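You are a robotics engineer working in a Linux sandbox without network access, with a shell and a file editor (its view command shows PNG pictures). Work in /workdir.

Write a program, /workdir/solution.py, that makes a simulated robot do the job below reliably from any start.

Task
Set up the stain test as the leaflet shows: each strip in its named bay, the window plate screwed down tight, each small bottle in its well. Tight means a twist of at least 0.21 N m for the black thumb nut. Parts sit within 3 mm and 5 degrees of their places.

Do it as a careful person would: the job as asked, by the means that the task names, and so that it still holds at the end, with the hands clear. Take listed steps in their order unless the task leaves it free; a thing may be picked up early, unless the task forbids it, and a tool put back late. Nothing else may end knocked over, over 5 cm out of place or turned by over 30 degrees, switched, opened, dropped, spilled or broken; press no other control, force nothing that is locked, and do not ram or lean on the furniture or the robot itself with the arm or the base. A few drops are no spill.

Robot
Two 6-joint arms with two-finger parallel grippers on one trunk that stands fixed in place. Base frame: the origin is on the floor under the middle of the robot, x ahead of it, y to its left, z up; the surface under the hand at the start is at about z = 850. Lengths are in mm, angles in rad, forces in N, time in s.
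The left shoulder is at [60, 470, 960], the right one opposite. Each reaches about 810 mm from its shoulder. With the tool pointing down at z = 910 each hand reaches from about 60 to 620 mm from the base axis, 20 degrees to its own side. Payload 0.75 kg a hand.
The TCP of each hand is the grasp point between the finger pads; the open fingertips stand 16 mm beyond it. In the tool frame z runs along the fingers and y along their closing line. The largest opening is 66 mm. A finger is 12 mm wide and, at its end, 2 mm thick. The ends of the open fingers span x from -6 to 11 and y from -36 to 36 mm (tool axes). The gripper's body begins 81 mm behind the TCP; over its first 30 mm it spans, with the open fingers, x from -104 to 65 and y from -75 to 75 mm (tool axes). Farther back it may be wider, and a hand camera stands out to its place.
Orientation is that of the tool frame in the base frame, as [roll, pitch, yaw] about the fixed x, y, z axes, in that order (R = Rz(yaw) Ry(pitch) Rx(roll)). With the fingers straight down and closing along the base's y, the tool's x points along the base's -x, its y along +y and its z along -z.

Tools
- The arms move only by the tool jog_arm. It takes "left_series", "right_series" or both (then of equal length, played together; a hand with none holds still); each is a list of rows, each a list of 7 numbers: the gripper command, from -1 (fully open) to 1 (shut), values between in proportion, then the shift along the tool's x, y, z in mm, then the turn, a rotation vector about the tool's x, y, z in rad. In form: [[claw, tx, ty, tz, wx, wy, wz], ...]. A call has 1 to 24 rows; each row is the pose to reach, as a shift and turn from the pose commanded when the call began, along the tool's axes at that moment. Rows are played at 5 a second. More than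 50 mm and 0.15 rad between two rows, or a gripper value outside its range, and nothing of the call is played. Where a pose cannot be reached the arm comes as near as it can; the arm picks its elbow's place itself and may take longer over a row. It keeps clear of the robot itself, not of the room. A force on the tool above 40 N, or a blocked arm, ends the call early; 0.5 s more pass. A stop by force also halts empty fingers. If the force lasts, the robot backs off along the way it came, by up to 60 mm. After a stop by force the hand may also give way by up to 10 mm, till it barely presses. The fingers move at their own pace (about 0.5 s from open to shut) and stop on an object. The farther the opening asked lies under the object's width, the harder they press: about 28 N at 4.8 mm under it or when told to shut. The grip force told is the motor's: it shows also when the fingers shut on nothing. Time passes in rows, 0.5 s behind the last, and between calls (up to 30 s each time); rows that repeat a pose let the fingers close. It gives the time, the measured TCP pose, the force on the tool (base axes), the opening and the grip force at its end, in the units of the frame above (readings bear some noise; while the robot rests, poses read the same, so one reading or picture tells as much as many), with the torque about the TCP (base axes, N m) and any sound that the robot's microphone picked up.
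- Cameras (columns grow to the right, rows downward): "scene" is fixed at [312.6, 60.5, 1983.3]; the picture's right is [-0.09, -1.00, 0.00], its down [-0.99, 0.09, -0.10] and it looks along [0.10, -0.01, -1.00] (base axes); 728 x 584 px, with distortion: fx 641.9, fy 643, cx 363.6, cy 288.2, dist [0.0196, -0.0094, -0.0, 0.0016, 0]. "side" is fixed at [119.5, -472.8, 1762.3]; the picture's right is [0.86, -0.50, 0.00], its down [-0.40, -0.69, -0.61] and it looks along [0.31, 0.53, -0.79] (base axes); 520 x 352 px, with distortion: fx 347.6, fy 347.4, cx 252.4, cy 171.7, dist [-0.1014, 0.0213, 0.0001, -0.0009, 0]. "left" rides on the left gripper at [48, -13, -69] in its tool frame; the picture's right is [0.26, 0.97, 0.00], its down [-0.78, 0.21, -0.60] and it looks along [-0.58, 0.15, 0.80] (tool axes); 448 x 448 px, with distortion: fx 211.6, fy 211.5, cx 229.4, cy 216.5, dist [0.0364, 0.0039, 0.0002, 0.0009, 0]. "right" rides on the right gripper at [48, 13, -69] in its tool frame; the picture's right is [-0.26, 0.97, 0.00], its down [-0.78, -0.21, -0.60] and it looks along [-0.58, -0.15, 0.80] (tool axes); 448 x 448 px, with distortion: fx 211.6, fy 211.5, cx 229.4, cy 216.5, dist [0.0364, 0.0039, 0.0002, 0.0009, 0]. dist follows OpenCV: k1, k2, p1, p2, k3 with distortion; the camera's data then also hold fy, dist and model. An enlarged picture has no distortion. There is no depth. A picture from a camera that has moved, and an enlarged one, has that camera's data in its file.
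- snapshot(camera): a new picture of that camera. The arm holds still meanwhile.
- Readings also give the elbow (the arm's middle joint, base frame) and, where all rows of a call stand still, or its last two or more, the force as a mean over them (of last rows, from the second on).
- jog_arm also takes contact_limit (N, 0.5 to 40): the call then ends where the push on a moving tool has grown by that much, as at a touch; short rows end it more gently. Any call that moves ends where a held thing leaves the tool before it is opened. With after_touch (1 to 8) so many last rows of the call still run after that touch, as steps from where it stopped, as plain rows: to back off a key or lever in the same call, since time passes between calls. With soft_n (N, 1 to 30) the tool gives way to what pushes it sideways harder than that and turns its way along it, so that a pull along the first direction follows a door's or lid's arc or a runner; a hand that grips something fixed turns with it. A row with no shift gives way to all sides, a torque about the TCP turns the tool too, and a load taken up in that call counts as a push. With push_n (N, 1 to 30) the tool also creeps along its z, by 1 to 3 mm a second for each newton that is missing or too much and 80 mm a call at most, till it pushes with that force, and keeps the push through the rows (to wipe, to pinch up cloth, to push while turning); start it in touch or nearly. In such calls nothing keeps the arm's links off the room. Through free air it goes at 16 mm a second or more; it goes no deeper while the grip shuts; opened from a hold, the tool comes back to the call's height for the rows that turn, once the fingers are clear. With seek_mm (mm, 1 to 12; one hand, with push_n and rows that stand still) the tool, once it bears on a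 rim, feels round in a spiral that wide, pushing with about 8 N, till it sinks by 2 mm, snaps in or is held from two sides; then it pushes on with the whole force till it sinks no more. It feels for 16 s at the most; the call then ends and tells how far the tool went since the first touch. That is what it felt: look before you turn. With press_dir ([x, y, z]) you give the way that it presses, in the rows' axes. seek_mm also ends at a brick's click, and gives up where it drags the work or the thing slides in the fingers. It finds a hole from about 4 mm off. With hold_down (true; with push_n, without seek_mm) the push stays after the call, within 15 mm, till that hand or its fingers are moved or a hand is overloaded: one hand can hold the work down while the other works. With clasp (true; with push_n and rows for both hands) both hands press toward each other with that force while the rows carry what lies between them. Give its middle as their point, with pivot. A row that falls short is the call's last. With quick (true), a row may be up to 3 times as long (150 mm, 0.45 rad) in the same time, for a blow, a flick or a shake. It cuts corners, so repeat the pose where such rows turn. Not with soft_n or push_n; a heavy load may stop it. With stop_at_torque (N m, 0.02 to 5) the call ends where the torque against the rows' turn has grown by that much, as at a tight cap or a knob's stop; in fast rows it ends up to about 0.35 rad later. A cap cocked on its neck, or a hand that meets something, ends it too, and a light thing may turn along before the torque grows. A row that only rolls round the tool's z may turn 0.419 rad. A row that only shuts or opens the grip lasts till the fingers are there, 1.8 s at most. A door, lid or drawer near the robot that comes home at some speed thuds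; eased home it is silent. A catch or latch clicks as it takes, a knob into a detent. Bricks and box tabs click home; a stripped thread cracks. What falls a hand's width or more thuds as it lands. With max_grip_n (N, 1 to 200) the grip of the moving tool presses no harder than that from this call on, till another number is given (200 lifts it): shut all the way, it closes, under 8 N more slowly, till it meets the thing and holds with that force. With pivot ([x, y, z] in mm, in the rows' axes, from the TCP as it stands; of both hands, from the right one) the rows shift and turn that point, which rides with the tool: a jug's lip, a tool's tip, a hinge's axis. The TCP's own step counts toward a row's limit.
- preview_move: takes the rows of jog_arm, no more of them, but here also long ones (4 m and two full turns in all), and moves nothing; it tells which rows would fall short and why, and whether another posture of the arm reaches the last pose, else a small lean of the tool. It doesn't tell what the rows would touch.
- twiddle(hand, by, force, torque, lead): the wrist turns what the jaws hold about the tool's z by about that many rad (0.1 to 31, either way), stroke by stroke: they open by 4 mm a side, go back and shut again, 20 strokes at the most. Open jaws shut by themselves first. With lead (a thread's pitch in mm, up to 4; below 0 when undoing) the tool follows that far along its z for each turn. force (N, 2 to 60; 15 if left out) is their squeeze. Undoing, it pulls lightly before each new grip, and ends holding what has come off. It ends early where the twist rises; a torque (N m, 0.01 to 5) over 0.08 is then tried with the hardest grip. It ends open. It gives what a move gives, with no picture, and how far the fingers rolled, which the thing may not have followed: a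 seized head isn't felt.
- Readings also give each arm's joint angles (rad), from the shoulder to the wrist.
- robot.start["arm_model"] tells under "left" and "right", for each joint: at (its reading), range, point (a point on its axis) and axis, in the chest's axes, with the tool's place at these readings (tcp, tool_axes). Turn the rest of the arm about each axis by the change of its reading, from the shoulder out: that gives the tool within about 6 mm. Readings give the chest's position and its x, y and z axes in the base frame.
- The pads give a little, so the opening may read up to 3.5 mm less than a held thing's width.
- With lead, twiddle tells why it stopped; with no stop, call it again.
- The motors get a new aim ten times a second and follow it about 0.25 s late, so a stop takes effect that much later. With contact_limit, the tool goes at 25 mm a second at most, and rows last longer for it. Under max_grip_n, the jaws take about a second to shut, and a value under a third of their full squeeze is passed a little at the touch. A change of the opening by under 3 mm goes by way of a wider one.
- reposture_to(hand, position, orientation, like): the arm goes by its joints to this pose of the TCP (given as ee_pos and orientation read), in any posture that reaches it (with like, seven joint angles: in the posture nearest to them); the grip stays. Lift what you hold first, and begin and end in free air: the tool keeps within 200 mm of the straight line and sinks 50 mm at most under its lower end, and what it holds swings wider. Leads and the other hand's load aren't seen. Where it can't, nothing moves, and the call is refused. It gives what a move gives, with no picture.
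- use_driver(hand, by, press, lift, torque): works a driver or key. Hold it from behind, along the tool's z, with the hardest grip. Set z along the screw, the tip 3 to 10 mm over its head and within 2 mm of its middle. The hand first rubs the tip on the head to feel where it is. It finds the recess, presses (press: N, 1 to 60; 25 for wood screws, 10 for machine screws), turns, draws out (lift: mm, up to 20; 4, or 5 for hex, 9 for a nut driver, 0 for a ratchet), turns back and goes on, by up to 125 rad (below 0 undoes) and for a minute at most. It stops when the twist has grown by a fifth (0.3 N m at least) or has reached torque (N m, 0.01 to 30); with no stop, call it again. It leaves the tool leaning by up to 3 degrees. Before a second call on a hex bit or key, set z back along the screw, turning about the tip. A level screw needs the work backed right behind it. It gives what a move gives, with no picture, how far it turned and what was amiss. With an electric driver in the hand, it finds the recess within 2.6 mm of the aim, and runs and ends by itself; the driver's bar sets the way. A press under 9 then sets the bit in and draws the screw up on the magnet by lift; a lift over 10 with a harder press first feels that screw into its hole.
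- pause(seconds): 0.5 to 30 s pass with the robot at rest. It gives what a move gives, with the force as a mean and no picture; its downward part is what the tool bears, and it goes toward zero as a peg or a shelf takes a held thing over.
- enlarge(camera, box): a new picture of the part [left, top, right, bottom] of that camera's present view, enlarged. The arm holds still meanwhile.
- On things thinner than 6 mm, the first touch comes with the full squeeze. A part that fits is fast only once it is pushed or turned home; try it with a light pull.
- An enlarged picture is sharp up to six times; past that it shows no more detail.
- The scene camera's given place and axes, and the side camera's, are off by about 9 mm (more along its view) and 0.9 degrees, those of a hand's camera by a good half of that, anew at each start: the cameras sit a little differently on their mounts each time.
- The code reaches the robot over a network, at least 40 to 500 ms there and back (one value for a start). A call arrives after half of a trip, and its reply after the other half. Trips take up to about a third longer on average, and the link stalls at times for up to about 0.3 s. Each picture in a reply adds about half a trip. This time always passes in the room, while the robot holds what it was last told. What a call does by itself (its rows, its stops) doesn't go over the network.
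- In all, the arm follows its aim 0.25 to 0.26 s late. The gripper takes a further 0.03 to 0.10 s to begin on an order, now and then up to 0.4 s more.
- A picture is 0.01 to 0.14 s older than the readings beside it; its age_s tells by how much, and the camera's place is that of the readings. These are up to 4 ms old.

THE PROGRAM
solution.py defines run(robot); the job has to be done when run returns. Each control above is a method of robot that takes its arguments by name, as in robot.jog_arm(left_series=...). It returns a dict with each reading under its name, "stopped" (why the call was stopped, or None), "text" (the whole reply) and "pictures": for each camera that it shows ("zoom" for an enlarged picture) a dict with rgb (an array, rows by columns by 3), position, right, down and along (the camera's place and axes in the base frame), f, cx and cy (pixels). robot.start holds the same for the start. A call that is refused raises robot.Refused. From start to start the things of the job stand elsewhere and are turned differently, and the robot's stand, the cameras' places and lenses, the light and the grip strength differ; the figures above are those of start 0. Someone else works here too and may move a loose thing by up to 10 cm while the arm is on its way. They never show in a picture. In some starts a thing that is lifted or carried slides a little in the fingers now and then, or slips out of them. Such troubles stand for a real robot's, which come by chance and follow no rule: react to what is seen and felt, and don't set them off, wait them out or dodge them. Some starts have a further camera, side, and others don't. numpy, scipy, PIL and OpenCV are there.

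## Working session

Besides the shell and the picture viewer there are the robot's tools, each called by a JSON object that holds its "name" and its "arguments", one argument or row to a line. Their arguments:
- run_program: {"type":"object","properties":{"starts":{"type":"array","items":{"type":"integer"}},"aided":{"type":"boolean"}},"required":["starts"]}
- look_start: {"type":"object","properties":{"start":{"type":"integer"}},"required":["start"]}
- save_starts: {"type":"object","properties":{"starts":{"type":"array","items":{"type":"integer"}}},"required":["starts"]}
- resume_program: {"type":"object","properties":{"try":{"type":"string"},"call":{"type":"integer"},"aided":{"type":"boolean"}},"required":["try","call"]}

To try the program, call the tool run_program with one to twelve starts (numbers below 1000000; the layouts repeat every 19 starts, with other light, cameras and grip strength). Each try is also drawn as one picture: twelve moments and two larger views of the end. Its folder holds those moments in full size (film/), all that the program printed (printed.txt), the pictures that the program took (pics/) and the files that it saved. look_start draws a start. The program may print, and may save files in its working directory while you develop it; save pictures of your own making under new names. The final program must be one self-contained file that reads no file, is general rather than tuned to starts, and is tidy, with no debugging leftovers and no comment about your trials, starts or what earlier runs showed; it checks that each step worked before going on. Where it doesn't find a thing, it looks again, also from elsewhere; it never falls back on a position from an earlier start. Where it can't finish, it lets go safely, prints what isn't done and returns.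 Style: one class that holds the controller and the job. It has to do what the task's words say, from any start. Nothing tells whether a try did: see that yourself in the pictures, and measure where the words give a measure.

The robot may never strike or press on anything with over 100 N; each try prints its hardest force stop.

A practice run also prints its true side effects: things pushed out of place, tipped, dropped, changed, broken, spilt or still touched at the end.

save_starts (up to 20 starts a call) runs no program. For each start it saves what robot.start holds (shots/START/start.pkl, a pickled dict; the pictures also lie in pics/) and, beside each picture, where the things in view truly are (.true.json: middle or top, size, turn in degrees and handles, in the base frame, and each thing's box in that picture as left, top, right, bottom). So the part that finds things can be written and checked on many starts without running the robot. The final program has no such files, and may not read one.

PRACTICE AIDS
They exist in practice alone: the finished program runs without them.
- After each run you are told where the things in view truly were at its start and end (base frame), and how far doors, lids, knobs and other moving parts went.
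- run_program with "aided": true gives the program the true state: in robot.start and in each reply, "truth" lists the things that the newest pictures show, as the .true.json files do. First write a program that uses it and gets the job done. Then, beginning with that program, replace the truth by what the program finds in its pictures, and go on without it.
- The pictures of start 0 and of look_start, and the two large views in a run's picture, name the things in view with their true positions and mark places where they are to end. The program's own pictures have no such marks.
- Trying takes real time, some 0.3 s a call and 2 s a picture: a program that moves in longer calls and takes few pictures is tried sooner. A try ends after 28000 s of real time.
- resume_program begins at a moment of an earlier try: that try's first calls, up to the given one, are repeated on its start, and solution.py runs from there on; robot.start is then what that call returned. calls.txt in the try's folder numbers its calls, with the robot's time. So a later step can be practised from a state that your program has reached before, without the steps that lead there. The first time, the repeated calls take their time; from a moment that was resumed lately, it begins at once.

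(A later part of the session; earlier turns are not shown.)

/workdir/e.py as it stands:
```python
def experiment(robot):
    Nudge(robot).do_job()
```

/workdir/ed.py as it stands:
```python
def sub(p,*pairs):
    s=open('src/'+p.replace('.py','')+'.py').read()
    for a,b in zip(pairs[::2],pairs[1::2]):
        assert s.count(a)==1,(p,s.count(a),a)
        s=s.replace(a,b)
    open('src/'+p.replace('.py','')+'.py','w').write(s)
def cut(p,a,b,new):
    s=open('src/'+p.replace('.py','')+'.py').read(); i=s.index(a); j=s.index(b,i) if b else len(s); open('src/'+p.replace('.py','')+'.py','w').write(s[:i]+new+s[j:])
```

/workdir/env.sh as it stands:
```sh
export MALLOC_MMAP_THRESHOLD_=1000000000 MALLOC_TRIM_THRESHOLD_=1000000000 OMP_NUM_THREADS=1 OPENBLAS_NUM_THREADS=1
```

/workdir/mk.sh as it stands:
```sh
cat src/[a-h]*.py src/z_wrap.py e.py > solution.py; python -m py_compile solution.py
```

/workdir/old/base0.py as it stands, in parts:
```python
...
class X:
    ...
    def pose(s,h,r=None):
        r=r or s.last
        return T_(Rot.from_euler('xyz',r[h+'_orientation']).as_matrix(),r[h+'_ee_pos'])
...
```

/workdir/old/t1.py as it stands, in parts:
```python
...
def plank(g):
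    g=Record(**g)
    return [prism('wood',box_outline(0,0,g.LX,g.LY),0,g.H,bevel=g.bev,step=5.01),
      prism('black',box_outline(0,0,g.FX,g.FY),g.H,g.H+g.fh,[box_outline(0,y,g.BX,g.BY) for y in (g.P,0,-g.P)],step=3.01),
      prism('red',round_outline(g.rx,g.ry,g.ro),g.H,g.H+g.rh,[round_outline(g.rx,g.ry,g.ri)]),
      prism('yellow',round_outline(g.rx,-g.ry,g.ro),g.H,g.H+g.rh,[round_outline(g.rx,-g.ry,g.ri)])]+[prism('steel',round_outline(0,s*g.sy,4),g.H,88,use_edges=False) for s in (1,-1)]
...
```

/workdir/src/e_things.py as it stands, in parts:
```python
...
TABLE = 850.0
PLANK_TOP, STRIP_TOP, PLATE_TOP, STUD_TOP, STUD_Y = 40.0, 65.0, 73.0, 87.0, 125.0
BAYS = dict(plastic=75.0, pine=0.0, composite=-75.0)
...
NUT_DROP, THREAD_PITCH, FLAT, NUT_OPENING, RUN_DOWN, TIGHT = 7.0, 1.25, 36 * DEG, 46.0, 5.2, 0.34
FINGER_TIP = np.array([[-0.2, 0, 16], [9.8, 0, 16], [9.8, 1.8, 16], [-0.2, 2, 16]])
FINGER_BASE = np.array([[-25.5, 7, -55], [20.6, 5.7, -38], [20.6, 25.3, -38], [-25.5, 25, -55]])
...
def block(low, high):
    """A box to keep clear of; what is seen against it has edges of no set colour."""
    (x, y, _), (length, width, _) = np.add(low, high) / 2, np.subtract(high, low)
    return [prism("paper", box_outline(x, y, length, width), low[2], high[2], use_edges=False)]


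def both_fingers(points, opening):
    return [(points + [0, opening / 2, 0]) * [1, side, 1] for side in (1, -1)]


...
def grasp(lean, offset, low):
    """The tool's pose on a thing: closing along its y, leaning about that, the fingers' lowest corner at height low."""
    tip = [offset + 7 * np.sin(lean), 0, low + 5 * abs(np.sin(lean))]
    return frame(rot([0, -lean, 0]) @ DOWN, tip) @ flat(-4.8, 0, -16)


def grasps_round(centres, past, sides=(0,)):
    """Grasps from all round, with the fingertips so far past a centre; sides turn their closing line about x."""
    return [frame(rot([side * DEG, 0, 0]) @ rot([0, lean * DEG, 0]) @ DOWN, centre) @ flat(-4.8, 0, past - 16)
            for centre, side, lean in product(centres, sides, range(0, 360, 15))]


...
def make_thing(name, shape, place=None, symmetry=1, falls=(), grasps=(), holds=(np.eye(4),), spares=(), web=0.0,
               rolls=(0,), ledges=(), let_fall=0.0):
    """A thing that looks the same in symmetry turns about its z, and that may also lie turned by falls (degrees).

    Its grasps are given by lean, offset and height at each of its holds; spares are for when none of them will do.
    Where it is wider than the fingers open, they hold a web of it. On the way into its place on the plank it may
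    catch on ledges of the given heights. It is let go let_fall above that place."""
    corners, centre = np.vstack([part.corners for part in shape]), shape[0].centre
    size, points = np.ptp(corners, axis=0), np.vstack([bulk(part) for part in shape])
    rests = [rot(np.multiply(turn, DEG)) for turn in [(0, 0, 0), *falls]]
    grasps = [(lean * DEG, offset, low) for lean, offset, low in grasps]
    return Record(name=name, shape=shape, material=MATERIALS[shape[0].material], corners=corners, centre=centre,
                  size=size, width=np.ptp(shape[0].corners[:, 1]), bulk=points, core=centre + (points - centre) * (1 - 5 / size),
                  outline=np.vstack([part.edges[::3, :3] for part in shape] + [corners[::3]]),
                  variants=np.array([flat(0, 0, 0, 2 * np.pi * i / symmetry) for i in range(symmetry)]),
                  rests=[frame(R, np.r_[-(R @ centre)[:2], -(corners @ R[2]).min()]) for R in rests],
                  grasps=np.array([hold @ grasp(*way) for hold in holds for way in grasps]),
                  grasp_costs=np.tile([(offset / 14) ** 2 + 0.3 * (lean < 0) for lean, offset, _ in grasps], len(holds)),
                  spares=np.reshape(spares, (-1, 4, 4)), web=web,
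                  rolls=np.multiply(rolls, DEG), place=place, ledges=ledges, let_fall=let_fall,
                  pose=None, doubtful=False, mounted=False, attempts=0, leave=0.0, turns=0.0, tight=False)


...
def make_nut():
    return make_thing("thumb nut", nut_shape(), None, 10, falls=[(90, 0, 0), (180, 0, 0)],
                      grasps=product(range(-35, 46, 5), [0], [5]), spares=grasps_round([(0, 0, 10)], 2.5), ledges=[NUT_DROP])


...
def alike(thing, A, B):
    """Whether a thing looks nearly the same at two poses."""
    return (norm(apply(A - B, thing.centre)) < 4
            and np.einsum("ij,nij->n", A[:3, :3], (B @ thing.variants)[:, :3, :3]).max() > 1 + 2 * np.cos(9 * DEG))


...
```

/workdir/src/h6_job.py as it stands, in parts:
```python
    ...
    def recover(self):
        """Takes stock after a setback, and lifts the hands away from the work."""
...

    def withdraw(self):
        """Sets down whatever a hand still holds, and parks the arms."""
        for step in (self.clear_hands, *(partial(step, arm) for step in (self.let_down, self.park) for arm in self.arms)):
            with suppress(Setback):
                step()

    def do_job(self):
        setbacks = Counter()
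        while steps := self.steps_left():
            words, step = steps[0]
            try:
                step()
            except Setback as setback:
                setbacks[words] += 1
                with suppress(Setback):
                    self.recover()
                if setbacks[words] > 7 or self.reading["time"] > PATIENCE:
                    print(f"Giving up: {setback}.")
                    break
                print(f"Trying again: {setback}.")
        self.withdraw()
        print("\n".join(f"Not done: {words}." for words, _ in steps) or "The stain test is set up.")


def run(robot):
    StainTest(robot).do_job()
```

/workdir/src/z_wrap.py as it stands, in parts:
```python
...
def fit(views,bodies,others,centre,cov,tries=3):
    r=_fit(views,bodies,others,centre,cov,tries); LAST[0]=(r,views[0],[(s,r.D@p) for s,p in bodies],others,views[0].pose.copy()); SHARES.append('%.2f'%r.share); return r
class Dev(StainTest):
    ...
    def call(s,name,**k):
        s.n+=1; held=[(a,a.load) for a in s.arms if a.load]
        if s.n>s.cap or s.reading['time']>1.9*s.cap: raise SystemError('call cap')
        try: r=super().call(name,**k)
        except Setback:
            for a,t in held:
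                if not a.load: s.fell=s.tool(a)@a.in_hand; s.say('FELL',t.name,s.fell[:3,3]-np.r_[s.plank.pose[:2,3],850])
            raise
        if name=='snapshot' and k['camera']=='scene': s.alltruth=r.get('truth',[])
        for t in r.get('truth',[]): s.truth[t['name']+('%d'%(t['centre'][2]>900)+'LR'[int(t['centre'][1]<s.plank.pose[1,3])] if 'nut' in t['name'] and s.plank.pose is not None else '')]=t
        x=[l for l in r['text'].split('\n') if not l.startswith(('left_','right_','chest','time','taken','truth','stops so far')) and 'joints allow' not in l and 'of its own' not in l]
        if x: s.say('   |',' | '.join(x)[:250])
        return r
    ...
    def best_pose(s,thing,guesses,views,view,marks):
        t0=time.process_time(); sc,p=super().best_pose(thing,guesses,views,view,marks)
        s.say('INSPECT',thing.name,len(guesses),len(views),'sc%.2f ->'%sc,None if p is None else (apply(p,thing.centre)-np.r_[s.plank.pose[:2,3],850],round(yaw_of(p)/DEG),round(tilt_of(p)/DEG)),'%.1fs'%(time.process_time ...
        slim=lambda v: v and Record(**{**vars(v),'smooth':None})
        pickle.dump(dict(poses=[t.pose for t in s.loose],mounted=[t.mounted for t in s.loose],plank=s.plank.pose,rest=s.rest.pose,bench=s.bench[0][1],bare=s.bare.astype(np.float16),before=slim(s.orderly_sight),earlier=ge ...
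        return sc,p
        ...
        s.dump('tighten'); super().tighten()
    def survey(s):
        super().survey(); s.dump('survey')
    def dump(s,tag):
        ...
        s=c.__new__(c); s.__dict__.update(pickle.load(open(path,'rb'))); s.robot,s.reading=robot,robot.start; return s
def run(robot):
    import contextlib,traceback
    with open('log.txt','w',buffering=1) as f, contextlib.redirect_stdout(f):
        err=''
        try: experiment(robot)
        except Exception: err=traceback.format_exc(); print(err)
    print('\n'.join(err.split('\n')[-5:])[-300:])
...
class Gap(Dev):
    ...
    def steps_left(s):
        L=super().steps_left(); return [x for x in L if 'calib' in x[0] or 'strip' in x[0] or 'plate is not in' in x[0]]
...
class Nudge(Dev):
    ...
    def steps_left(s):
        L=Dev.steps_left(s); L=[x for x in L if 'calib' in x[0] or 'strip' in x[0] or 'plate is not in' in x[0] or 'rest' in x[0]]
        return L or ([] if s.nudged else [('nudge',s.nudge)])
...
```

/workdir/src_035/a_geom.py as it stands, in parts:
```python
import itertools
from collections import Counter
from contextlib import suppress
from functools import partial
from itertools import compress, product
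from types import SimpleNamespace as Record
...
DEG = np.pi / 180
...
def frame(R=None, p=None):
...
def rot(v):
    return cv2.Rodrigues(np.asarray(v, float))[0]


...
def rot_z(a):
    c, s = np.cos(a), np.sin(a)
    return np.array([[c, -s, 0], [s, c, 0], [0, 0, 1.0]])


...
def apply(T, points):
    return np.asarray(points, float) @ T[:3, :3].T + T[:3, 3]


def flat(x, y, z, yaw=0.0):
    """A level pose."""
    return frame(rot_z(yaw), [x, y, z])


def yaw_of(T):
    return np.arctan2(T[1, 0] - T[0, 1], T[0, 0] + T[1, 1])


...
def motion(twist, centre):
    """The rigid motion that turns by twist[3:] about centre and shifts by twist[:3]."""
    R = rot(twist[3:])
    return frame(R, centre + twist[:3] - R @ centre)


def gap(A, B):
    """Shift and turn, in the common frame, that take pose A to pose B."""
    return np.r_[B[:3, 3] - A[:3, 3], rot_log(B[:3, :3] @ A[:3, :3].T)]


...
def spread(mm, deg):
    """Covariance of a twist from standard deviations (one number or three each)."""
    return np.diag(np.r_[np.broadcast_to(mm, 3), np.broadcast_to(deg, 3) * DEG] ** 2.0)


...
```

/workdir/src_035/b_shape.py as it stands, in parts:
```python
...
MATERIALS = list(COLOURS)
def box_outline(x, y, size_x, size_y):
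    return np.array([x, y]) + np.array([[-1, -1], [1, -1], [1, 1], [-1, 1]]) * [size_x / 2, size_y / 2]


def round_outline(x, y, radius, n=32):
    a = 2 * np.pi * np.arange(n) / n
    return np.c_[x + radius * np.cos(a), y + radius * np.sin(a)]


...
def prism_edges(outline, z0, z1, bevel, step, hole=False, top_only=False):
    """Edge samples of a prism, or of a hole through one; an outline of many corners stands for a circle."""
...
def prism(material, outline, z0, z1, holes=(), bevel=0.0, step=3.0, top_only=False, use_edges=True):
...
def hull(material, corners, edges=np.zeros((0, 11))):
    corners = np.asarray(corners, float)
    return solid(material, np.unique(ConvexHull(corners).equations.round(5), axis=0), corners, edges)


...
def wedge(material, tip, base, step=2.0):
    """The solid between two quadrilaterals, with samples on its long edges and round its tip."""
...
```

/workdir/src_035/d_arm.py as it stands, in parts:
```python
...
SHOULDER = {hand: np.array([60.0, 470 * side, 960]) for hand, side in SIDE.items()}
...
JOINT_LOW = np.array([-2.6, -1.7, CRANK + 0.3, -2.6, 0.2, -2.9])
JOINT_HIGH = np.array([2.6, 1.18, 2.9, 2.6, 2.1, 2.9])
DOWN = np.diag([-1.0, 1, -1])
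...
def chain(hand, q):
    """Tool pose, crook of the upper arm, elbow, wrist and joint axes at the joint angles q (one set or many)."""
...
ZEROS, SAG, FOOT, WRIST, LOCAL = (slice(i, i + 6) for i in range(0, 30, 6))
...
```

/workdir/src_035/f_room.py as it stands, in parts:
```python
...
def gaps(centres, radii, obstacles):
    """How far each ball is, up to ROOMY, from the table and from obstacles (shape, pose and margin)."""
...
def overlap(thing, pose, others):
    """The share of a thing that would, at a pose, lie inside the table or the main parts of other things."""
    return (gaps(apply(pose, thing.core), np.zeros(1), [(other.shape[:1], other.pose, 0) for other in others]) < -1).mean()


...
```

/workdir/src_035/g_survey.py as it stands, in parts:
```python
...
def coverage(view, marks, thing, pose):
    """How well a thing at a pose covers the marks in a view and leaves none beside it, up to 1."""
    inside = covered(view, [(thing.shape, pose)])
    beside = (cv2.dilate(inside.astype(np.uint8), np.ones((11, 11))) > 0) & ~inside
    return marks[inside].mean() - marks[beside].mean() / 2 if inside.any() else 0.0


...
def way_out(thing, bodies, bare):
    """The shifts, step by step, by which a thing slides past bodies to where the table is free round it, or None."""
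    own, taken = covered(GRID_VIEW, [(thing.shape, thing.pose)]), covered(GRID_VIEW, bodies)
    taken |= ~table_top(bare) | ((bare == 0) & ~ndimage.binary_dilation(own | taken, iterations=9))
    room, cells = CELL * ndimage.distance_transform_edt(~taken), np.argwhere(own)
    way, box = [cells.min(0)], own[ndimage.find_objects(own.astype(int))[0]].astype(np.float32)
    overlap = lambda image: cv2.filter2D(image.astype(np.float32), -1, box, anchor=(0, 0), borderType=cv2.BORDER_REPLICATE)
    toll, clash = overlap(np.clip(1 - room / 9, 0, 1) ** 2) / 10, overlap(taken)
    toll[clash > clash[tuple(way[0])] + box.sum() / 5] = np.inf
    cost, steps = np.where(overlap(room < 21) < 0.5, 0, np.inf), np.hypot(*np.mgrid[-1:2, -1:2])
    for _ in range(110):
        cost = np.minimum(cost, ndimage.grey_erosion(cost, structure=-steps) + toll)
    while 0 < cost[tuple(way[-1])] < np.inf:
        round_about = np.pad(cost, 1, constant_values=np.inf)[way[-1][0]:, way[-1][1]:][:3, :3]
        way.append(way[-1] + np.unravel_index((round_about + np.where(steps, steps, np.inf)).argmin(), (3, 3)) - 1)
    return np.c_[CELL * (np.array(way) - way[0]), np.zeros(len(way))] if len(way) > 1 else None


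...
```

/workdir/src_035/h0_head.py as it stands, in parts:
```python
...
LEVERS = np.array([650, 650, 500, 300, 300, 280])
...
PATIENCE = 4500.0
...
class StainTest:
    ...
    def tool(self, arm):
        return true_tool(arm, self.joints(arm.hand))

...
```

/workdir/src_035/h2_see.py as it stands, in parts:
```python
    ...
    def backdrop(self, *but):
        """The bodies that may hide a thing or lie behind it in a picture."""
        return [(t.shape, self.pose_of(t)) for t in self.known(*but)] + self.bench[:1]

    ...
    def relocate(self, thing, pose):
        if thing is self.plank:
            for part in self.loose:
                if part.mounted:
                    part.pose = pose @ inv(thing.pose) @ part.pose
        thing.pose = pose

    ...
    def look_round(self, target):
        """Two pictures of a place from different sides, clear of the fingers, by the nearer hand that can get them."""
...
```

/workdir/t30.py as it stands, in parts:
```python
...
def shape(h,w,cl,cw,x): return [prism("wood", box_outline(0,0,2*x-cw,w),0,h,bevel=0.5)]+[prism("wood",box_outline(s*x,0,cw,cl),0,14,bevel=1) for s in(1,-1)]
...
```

```bash
cd /workdir; cp -r src src_037; for f in src/[a-h]*.py; do awk -v f=$(basename $f .py) 'length>120{print f":"FNR": "$0}' $f; done; sed -n 40,115p src/a_geom.py; sed -n 1,3p src/c_vision.py; grep -n 'chain(' src/*.py | cut -c1-140
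```

```text
b_shape:85:     return hull(material, np.vstack(ends), np.vstack([sides, prism_edges(round_outline(0, 0, r1, 16), z1 - 1, z1, 0, step)[::2]]))
c_vision:82: METAL, FINGER, STEEL, PAPER, *BRIGHT = (MATERIALS.index(m) for m in ("metal", "finger", "steel", "paper", "red", "yellow"))
c_vision:137:     return np.where(samples.metal[:, None], 0.8 * norm(change, axis=-1), np.einsum("nkc,nc->nk", change, samples.colour))
c_vision:151:     merit = np.where((mid >= left) & (mid > right), np.sqrt(np.maximum(mid, 0)), 0) * np.exp(-0.7 * (offsets / reach) ** 2)
e_things:30:     holes = [round_outline(x, 0, 4.75, 16) for x in (STUD_Y, -STUD_Y)] + [round_outline(x, 0, 16) for x in BAYS.values()]
e_things:67:     return ([wedge("finger", *ends) for ends in zip(both_fingers(FINGER_TIP, opening), both_fingers(FINGER_BASE, opening))]
e_things:102:                   size=size, width=np.ptp(shape[0].corners[:, 1]), bulk=points, core=centre + (points - centre) * (1 - 5 / size),
e_things:107:                   grasp_costs=np.tile([(offset / 14) ** 2 + 0.3 * (lean < 0) for lean, offset, _ in grasps], len(holds)),
e_things:138:                       grasps=product(range(-35, 46, 5), [0], [5]), spares=grasps_round([(0, 0, 10)], 2.5), ledges=[NUT_DROP])
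e_things:190:     """What stands round the work, as shapes and poses: the leaflet, the wall, and the eight-sided panel on its easel."""
e_things:193:              (block([295, -1500, 0], [500, 1500, 1000]), plank_pose), (block([-150, 700, 0], [300, 1100, 700]), plank_pose)]
f_room:65:     return (gaps(apply(pose, thing.core), np.zeros(1), [(other.shape[:1], other.pose, 0) for other in others]) < -1).mean()
g_survey:8:              yellow=(0.5, -1.6, 0.05, 0.65, 0.8), wood=(0.48, -0.62, 0.35, 0.2, 0.6), paper=(0.25, -0.22, 0.9, 0.16, 0.5))
g_survey:61:     """Where on the table an upright box of that size, reaching over heights, best covers the marks and leaves none beside it.
g_survey:101:     overlap = lambda image: cv2.filter2D(image.astype(np.float32), -1, box, anchor=(0, 0), borderType=cv2.BORDER_REPLICATE)
h1_move:116:         bodies = self.bench + [(block((centres[0] - radii[:, None]).min(0), (centres[0] + radii[:, None]).max(0)), np.eye(4))]
h1_move:125:             q = q + by * np.array([0, -1.2, 0.5, 0, 0.7, 0]) + scatter * self.random.normal(size=6) * [1, 0.5, 1, 1, 1, 1]
h1_move:145:             q = np.vstack([np.linspace(a, b, int(np.abs((b - a) * LEVERS).max() / 18) + 2) for a, b in zip(way, way[1:])])
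h2_see:78:         """Brings target into the hand camera's line of sight, that far off or farther, the hand turned by about turn."""
h2_see:81:         T = np.array([frame(rot_z(np.arctan2(away[1], away[0]) + yaw) @ rot([0, -lean, 0]) @ DOWN) for yaw, lean in ways])
h2_see:116:         """Poses at which a view may show a thing, each with a handicap: where it last was, and where its colour lies."""
h2_see:162:         """Pictures of the table from elsewhere than above: from the side, if there is such a camera, and from the hands."""
h2_see:179:         if seen is not None and norm((seen - self.plank.pose)[:2, 3]) + 200 * abs(yaw_of(seen @ inv(self.plank.pose))) > 9:
h2_see:219:         held = [(self.strips, self.plate.mounted), ([self.plate], any(nut.mounted for nut in self.nuts)), (self.nuts, thing.turns > 1)]
h2_see:221:                 or fit([view], [(thing.shape, thing.pose)], self.backdrop(thing), thing.pose[:3, 3], spread([2, 2, 0.1], 0.5)).share > 0.4)
h2_see:235:                     if overlap(thing, lying, others) < 0.15 and not any(alike(thing, lying, other) for other in guesses):
h2_see:252:         """The pose, near one of the guesses, that close views and the marks in a far one bear out best, with its score."""
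h2_see:290:             while guesses and coverage(view, marks, thing, guesses[0]) > 0.3 and len(results) < 4 and results[-1][0] < 1.15:
h2_see:293:                 results.append(self.best_pose(thing, list(compress(guesses, near)), self.look_round(place), view, marks))
h3_plan:7:         poses = np.reshape([flat(x, y, TABLE, yaw * DEG) @ rest for x, y in cells[near(cells)] for yaw in yaws], (-1, 4, 4))
h3_plan:14:         spots = self.spots(thing, lambda cells: np.max([norm(cells - at[:2], axis=1) for at in SHOULDER.values()], 0) < 760)
h3_plan:91:         T = np.array([flat(*tip, yaw * DEG) @ grasp(lean * DEG, 0, 0) for yaw in range(0, 360, 15) for lean in range(0, 46, 5)])
h4_carry:37:         arm.in_hand = motion(gap(planned, inv(self.tool(arm)) @ thing.pose) * [1, 0, 1, 0, 1, 0], planned[:3, 3]) @ planned
h4_carry:155:         """Judges whether a thing sits in its place or is caught on a ledge, by those of its edges that stay in sight."""
h5_screw:68:             nut.pose = flat(*nut.pose[:2, 3], TABLE + max(PLATE_TOP, STUD_TOP - NUT_DROP - THREAD_PITCH * nut.turns), end)
h5_screw:76:         """Runs one nut nearly down, so that the plate can't tip; then tightens both in turn till one no longer gives."""
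h6_job:30:         place = lambda things: [(f"the {t.name} is not in its place", partial(self.bring, t)) for t in things if not t.mounted]
h6_job:50:         for step in (self.clear_hands, *(partial(step, arm) for step in (self.let_down, self.park) for arm in self.arms)):
    c, s = np.cos(a), np.sin(a)
    return np.array([[c, -s, 0], [s, c, 0], [0, 0, 1.0]])


def skew(v):
    return np.array([[0, -v[2], v[1]], [v[2], 0, -v[0]], [-v[1], v[0], 0.0]])


def wrap(a, period=2 * np.pi):
    return (a + period / 2) % period - period / 2


def unit(v):
    v = np.asarray(v, float)
    return v / np.maximum(norm(v, axis=-1, keepdims=True), 1e-9)


def apply(T, points):
    return np.asarray(points, float) @ T[:3, :3].T + T[:3, 3]


def flat(x, y, z, yaw=0.0):
    """A level pose."""
    return frame(rot_z(yaw), [x, y, z])


def yaw_of(T):
    return np.arctan2(T[1, 0] - T[0, 1], T[0, 0] + T[1, 1])


def tilt_of(T):
    return np.arccos(np.clip(T[..., 2, 2], -1, 1))


def shifted(T, shift, turn=np.zeros(3)):
    """One pose or many, shifted and turned in place."""
    T = T.copy()
    T[..., :3, 3] += shift
    if np.any(turn):
        T[..., :3, :3] = rot(turn) @ T[..., :3, :3]
    return T


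def motion(twist, centre):
    """The rigid motion that turns by twist[3:] about centre and shifts by twist[:3]."""
    R = rot(twist[3:])
    return frame(R, centre + twist[:3] - R @ centre)


def gap(A, B):
    """Shift and turn, in the common frame, that take pose A to pose B."""
    return np.r_[B[:3, 3] - A[:3, 3], rot_log(B[:3, :3] @ A[:3, :3].T)]


def blend(A, B, s):
    return motion(gap(A, B) * s, A[:3, 3]) @ A


def move_twist(source, target):
    """Matrix that restates a small twist about the point source as one about the point target."""
    M = np.eye(6)
    M[:3, 3:] = -skew(target - source)
    return M


def spread(mm, deg):
    """Covariance of a twist from standard deviations (one number or three each)."""
    return np.diag(np.r_[np.broadcast_to(mm, 3), np.broadcast_to(deg, 3) * DEG] ** 2.0)


def turned(cov, R):
    M = np.kron(np.eye(2), R)
    return M @ cov @ M.T

# ---------------------------------------------------------------- fitting shapes to pictures


src/d_arm.py:26:def chain(hand, q):
src/d_arm.py:43:    return chain(hand, q).tool
src/d_arm.py:64:    c = chain(hand, q)
src/f_room.py:31:    wrist, c, foot = hand[:, -1:], chain(arm.hand, q + arm.errors[ZEROS]), motion(arm.errors[FOOT], SHOULDER[arm.hand])
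src/f_room.py:104:def cheapest_chain(costs, paid, ends, spots, stops=3):
src/f_room.py:114:        longer, later = cheapest_chain(costs, departure.min(0), ends, spots, stops - 1)
src/h2_see.py:286:        for view, tint in itertools.chain([(view, tint)], self.other_views()):
src/h3_plan.py:74:            total, carries = cheapest_chain(best, paid, nodes[1], nodes[2])
```

```bash
cd /workdir; . ./env.sh; cat > p3.py <<'EOF'
from ed import *
sub('a_geom','''import itertools
from collections''','''"""Sets up the stain test: the strips in their bays, the window plate screwed down tight, the bottles in their wells.

The things are found by fitting their shapes to pictures. The hands' pictures also keep correcting a model of each
arm's errors. The geometry, the vision and the arms' model come first; the class StainTest runs the robot.
Lengths are in mm and angles in rad, unless degrees are named."""
from collections''','import compress, product','import chain, compress, product')
sub('d_arm','def chain(hand','def linkage(hand','return chain(hand','return linkage(hand','c = chain(hand','c = linkage(hand')
sub('b_shape','''    return hull(material, np.vstack(ends), np.vstack([sides, prism_edges(round_outline(0, 0, r1, 16), z1 - 1, z1, 0, step)[::2]]))''',
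'''    tip = prism_edges(round_outline(0, 0, r1, 16), z1 - 1, z1, 0, step)[::2]
    return hull(material, np.vstack(ends), np.vstack([sides, tip]))''')
sub('c_vision','''METAL, FINGER, STEEL, PAPER, *BRIGHT = (MATERIALS.index(m) for m in ("metal", "finger", "steel", "paper", "red", "yellow"))''',
'''METAL, FINGER, STEEL, PAPER, *BRIGHT = map(MATERIALS.index, ("metal", "finger", "steel", "paper", "red", "yellow"))''',
'''    return np.where(samples.metal[:, None], 0.8 * norm(change, axis=-1), np.einsum("nkc,nc->nk", change, samples.colour))''',
'''    expected = np.einsum("nkc,nc->nk", change, samples.colour)
    return np.where(samples.metal[:, None], 0.8 * norm(change, axis=-1), expected)''',
'''    merit = np.where((mid >= left) & (mid > right), np.sqrt(np.maximum(mid, 0)), 0) * np.exp(-0.7 * (offsets / reach) ** 2)''',
'''    peaks = np.where((mid >= left) & (mid > right), np.sqrt(np.maximum(mid, 0)), 0)
    merit = peaks * np.exp(-0.7 * (offsets / reach) ** 2)''')
sub('e_things','''    holes = [round_outline(x, 0, 4.75, 16) for x in (STUD_Y, -STUD_Y)] + [round_outline(x, 0, 16) for x in BAYS.values()]
    return [prism("metal", box_outline(0, 0, 283.5, 50), 0, 8, holes, top_only=True)]''',
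'''    holes = [round_outline(x, 0, 4.75, 16) for x in (STUD_Y, -STUD_Y)]
    windows = [round_outline(x, 0, 16) for x in BAYS.values()]
    return [prism("metal", box_outline(0, 0, 283.5, 50), 0, 8, holes + windows, top_only=True)]''',
'''    return ([wedge("finger", *ends) for ends in zip(both_fingers(FINGER_TIP, opening), both_fingers(FINGER_BASE, opening))]
''','''    tips, bases = both_fingers(FINGER_TIP, opening), both_fingers(FINGER_BASE, opening)
    return ([wedge("finger", tip, base) for tip, base in zip(tips, bases)]
''',
'''                  size=size, width=np.ptp(shape[0].corners[:, 1]), bulk=points, core=centre + (points - centre) * (1 - 5 / size),
''','''                  size=size, width=np.ptp(shape[0].corners[:, 1]), web=web,
                  bulk=points, core=centre + (points - centre) * (1 - 5 / size),
''',
'''    grasps = [(lean * DEG, offset, low) for lean, offset, low in grasps]
''','''    ways = [(hold, lean * DEG, offset, low) for hold, (lean, offset, low) in product(holds, grasps)]
''',
'''grasps=np.array([hold @ grasp(*way) for hold in holds for way in grasps]),
                  grasp_costs=np.tile([(offset / 14) ** 2 + 0.3 * (lean < 0) for lean, offset, _ in grasps], len(holds)),
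                  spares=np.reshape(spares, (-1, 4, 4)), web=web,
''','''grasps=np.array([hold @ grasp(*way) for hold, *way in ways]), spares=np.reshape(spares, (-1, 4, 4)),
                  grasp_costs=np.array([(offset / 14) ** 2 + 0.3 * (lean < 0) for _, lean, offset, _ in ways]),
''',
'''None, 10, falls=[(90, 0, 0), (180, 0, 0)],
                      grasps=product(range(-35, 46, 5), [0], [5]), spares=grasps_round([(0, 0, 10)], 2.5), ledges=[NUT_DROP])''',
'''None, 10, falls=[(90, 0, 0), (180, 0, 0)], ledges=[NUT_DROP],
                      grasps=product(range(-35, 46, 5), [0], [5]), spares=grasps_round([(0, 0, 10)], 2.5))''',
'''as shapes and poses: the leaflet, the wall, and the eight-sided panel on its easel."""''','''as shapes and poses: the leaflet, the wall and an eight-sided panel on an easel."""''',
'''             (block([295, -1500, 0], [500, 1500, 1000]), plank_pose), (block([-150, 700, 0], [300, 1100, 700]), plank_pose)]''',
'''             (block([295, -1500, 0], [500, 1500, 1000]), plank_pose),
             (block([-150, 700, 0], [300, 1100, 700]), plank_pose)]''')
sub('f_room','''    return (gaps(apply(pose, thing.core), np.zeros(1), [(other.shape[:1], other.pose, 0) for other in others]) < -1).mean()''',
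'''    obstacles = [(other.shape[:1], other.pose, 0) for other in others]
    return (gaps(apply(pose, thing.core), np.zeros(1), obstacles) < -1).mean()''',
'''    wrist, c, foot = hand[:, -1:], chain(arm.hand, q + arm.errors[ZEROS]), motion(arm.errors[FOOT], SHOULDER[arm.hand])
''','''    wrist, c = hand[:, -1:], linkage(arm.hand, q + arm.errors[ZEROS])
    foot = motion(arm.errors[FOOT], SHOULDER[arm.hand])
''')
sub('g_survey','''wood=(0.48, -0.62, 0.35, 0.2, 0.6), paper=''','''wood=(0.48, -0.62, 0.35, 0.2, 0.6),
             paper=''',
'''"""Where on the table an upright box of that size, reaching over heights, best covers the marks and leaves none beside it.
''','''"""Where on the table a box of that size, reaching over heights, best covers the marks and leaves none beside it.
''',
'''    overlap = lambda image: cv2.filter2D(image.astype(np.float32), -1, box, anchor=(0, 0), borderType=cv2.BORDER_REPLICATE)
    toll, clash = overlap(np.clip(1 - room / 9, 0, 1) ** 2) / 10, overlap(taken)
''','''    under = lambda image: cv2.filter2D(np.float32(image), -1, box, anchor=(0, 0), borderType=cv2.BORDER_REPLICATE)
    toll, clash = under(np.clip(1 - room / 9, 0, 1) ** 2) / 10, under(taken)
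''','np.where(overlap(room < 21)','np.where(under(room < 21)')
sub('h1_move','''        bodies = self.bench + [(block((centres[0] - radii[:, None]).min(0), (centres[0] + radii[:, None]).max(0)), np.eye(4))]
        bodies += [(block(at - [80, 80, 200], at + [80, 80, 40]), np.eye(4)) for at in SHOULDER.values()]
        return ([(shape, pose, margin) for shape, pose in bodies]
''','''        boxes = [((centres[0] - radii[:, None]).min(0), (centres[0] + radii[:, None]).max(0))]
        boxes += [(at - [80, 80, 200], at + [80, 80, 40]) for at in SHOULDER.values()]
        return ([(shape, pose, margin) for shape, pose in self.bench + [(block(*box), np.eye(4)) for box in boxes]]
''',
'''            q = q + by * np.array([0, -1.2, 0.5, 0, 0.7, 0]) + scatter * self.random.normal(size=6) * [1, 0.5, 1, 1, 1, 1]
            return np.clip(q, JOINT_LOW + 0.05, JOINT_HIGH - 0.05)''',
'''            aside = scatter * self.random.normal(size=6) * [1, 0.5, 1, 1, 1, 1]
            return np.clip(q + by * np.array([0, -1.2, 0.5, 0, 0.7, 0]) + aside, JOINT_LOW + 0.05, JOINT_HIGH - 0.05)''',
'''            q = np.vstack([np.linspace(a, b, int(np.abs((b - a) * LEVERS).max() / 18) + 2) for a, b in zip(way, way[1:])])''',
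'''            q = np.vstack([np.linspace(a, b, int(np.abs((b - a) * LEVERS).max() / 18) + 2)
                           for a, b in zip(way, way[1:])])''')
sub('h2_see','''"""Brings target into the hand camera's line of sight, that far off or farther, the hand turned by about turn."""''',
'''"""Brings target into the hand camera's line of sight, at least that far off, the hand turned by about turn."""''',
'''        T = np.array([frame(rot_z(np.arctan2(away[1], away[0]) + yaw) @ rot([0, -lean, 0]) @ DOWN) for yaw, lean in ways])''',
'''        heading = np.arctan2(away[1], away[0])
        T = np.array([frame(rot_z(heading + yaw) @ rot([0, -lean, 0]) @ DOWN) for yaw, lean in ways])''',
'''each with a handicap: where it last was, and where its colour lies."""''','''each with a handicap: where it last was, and where its colour is."""''',
'''"""Pictures of the table from elsewhere than above: from the side, if there is such a camera, and from the hands."""''',
'''"""Further pictures of the table: from the side, if there is such a camera, and from the hands."""''',
'''        if seen is not None and norm((seen - self.plank.pose)[:2, 3]) + 200 * abs(yaw_of(seen @ inv(self.plank.pose))) > 9:
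            self.relocate(self.plank, flat(*seen[:2, 3], TABLE, yaw_of(seen)))''',
'''        if seen is not None:
            if norm((seen - self.plank.pose)[:2, 3]) + 200 * abs(yaw_of(seen @ inv(self.plank.pose))) > 9:
                self.relocate(self.plank, flat(*seen[:2, 3], TABLE, yaw_of(seen)))''',
'''        held = [(self.strips, self.plate.mounted), ([self.plate], any(nut.mounted for nut in self.nuts)), (self.nuts, thing.turns > 1)]
        return (any(fast and any(thing is t for t in things) for things, fast in held)
                or fit([view], [(thing.shape, thing.pose)], self.backdrop(thing), thing.pose[:3, 3], spread([2, 2, 0.1], 0.5)).share > 0.4)''',
'''        under_plate = thing.material in BAYS and self.plate.mounted
        under_nut = thing is self.plate and any(nut.mounted for nut in self.nuts)
        if under_plate or under_nut or thing.turns > 1:
            return True
        cov = spread([2, 2, 0.1], 0.5)
        return fit([view], [(thing.shape, thing.pose)], self.backdrop(thing), thing.pose[:3, 3], cov).share > 0.4''',
'''                    if overlap(thing, lying, others) < 0.15 and not any(alike(thing, lying, other) for other in guesses):''',
'''                    if overlap(thing, lying, others) < 0.15 and not any(alike(thing, lying, old) for old in guesses):''',
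'''"""The pose, near one of the guesses, that close views and the marks in a far one bear out best, with its score."""''',
'''"""The score and the pose, near one of the guesses, that close views and marks in a far one bear out best."""''',
'''itertools.chain(''','chain(',
'''            while guesses and coverage(view, marks, thing, guesses[0]) > 0.3 and len(results) < 4 and results[-1][0] < 1.15:
                place = apply(guesses[0], thing.centre)
                near = np.array([norm(apply(pose, thing.centre) - place) < 60 for pose in guesses])
                results.append(self.best_pose(thing, list(compress(guesses, near)), self.look_round(place), view, marks))
                guesses = list(compress(guesses, ~near))
''','''            while guesses and coverage(view, marks, thing, guesses[0]) > 0.3:
                place = apply(guesses[0], thing.centre)
                near = np.array([norm(apply(pose, thing.centre) - place) < 60 for pose in guesses])
                there, guesses = list(compress(guesses, near)), list(compress(guesses, ~near))
                results.append(self.best_pose(thing, there, self.look_round(place), view, marks))
                if len(results) > 3 or results[-1][0] > 1.15:
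                    break
''')
sub('h3_plan','''        poses = np.reshape([flat(x, y, TABLE, yaw * DEG) @ rest for x, y in cells[near(cells)] for yaw in yaws], (-1, 4, 4))''',
'''        poses = [flat(x, y, TABLE, yaw * DEG) @ rest for x, y in cells[near(cells)] for yaw in yaws]
        poses = np.reshape(poses, (-1, 4, 4))''',
'''        spots = self.spots(thing, lambda cells: np.max([norm(cells - at[:2], axis=1) for at in SHOULDER.values()], 0) < 760)
        plate = self.plate.pose
''','''        in_reach = lambda cells: np.max([norm(cells - at[:2], axis=1) for at in SHOULDER.values()], 0) < 760
        spots, plate = self.spots(thing, in_reach), self.plate.pose
''',
'''        T = np.array([flat(*tip, yaw * DEG) @ grasp(lean * DEG, 0, 0) for yaw in range(0, 360, 15) for lean in range(0, 46, 5)])''',
'''        T = np.array([flat(*tip, yaw * DEG) @ grasp(lean * DEG, 0, 0)
                      for yaw, lean in product(range(0, 360, 15), range(0, 46, 5))])''')
sub('h4_carry','''        arm.in_hand = motion(gap(planned, inv(self.tool(arm)) @ thing.pose) * [1, 0, 1, 0, 1, 0], planned[:3, 3]) @ planned
        arm.load = thing
''','''        left_by_pads = gap(planned, inv(self.tool(arm)) @ thing.pose) * [1, 0, 1, 0, 1, 0]
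        arm.load, arm.in_hand = thing, motion(left_by_pads, planned[:3, 3]) @ planned
''','''by those of its edges that stay in sight."""''','''by the edges that stay in sight."""''')
sub('h5_screw','''            nut.pose = flat(*nut.pose[:2, 3], TABLE + max(PLATE_TOP, STUD_TOP - NUT_DROP - THREAD_PITCH * nut.turns), end)''',
'''            height = max(PLATE_TOP, STUD_TOP - NUT_DROP - THREAD_PITCH * nut.turns)
            nut.pose = flat(*nut.pose[:2, 3], TABLE + height, end)''',
'''"""Runs one nut nearly down, so that the plate can't tip; then tightens both in turn till one no longer gives."""''',
'''"""Runs one nut nearly down, so that the plate can't tip; then tightens both in turn till neither gives."""''')
sub('h6_job','''        place = lambda things: [(f"the {t.name} is not in its place", partial(self.bring, t)) for t in things if not t.mounted]
''','''        def place(things):
            return [(f"the {t.name} is not in its place", partial(self.bring, t)) for t in things if not t.mounted]

''')
cut('h6_job','    def withdraw(self):','def run(robot)','''    def withdraw(self):
        """Sets down whatever a hand still holds, and parks the arms."""
        steps = [self.clear_hands] + [partial(step, arm) for step in (self.let_down, self.park) for arm in self.arms]
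        for step in steps:
            with suppress(Exception):
                step()

    def do_job(self):
        """Works through the steps. Whatever goes wrong in one, the hands are lifted clear and it is begun again."""
        setbacks = Counter()
        while steps := self.steps_left():
            words, step = steps[0]
            try:
                step()
            except Exception as setback:
                setbacks[words] += 1
                with suppress(Exception):
                    self.recover()
                if setbacks[words] > 7 or self.reading["time"] > PATIENCE:
                    print(f"Giving up: {setback}.")
                    break
                print(f"Trying again: {setback}.")
        self.withdraw()
        print("\\n".join(f"Not done: {words}." for words, _ in steps) or "The stain test is set up.")


''')
sub('z_wrap',"raise SystemError('call cap')","raise SystemExit('call cap')","except Exception: err=","except BaseException: err=",
'''    def survey(s):
''','''    def recover(s):
        e=sys.exc_info()[1]
        if e is not None and not isinstance(e,Setback):
            import traceback; print('BUG Traceback',traceback.format_exc())
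        super().recover()
    def survey(s):
''')
EOF
python p3.py; echo 'def experiment(robot):
    Dev(robot).do_job()' > e.py; sh mk.sh; python lint.py | tail -4 | cut -c1-200; python - <<'EOF'
import pickle,numpy as np,subprocess
def L(d):
    g={}; exec(subprocess.check_output('cat %s/[a-h]*.py'%d,shell=True).decode(),g); return g
a,b=L('src_037'),L('src')
for f,args in (('make_strip',('pine',)),('make_plate',()),('make_rest',()),('make_nut',()),('make_bottle',('k','red'))):
    x,y=a[f](*args),b[f](*args)
    print(f,all(np.allclose(getattr(x,k),getattr(y,k)) for k in ('grasps','grasp_costs','spares','outline','core','web','width')),set(vars(x))^set(vars(y)),x.ledges==y.ledges)
EOF
```

```text
unused local .0 in genexpr
unused globals []
undefined attrs set() unused set()
2093 lines; long: []
make_strip True set() True
make_plate True set() True
make_rest True set() True
make_nut True set() True
make_bottle True set() True
```

```bash
cd /workdir; cp -r src src_038; cat src/[a-h]*.py > solution.py; python -m py_compile solution.py; grep -nE 'open\(|pickle|truth|imwrite|print\(' solution.py
```

```text
2084:                    print(f"Giving up: {setback}.")
2086:                print(f"Trying again: {setback}.")
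2088:        print("\n".join(f"Not done: {words}." for words, _ in steps) or "The stain test is set up.")
```

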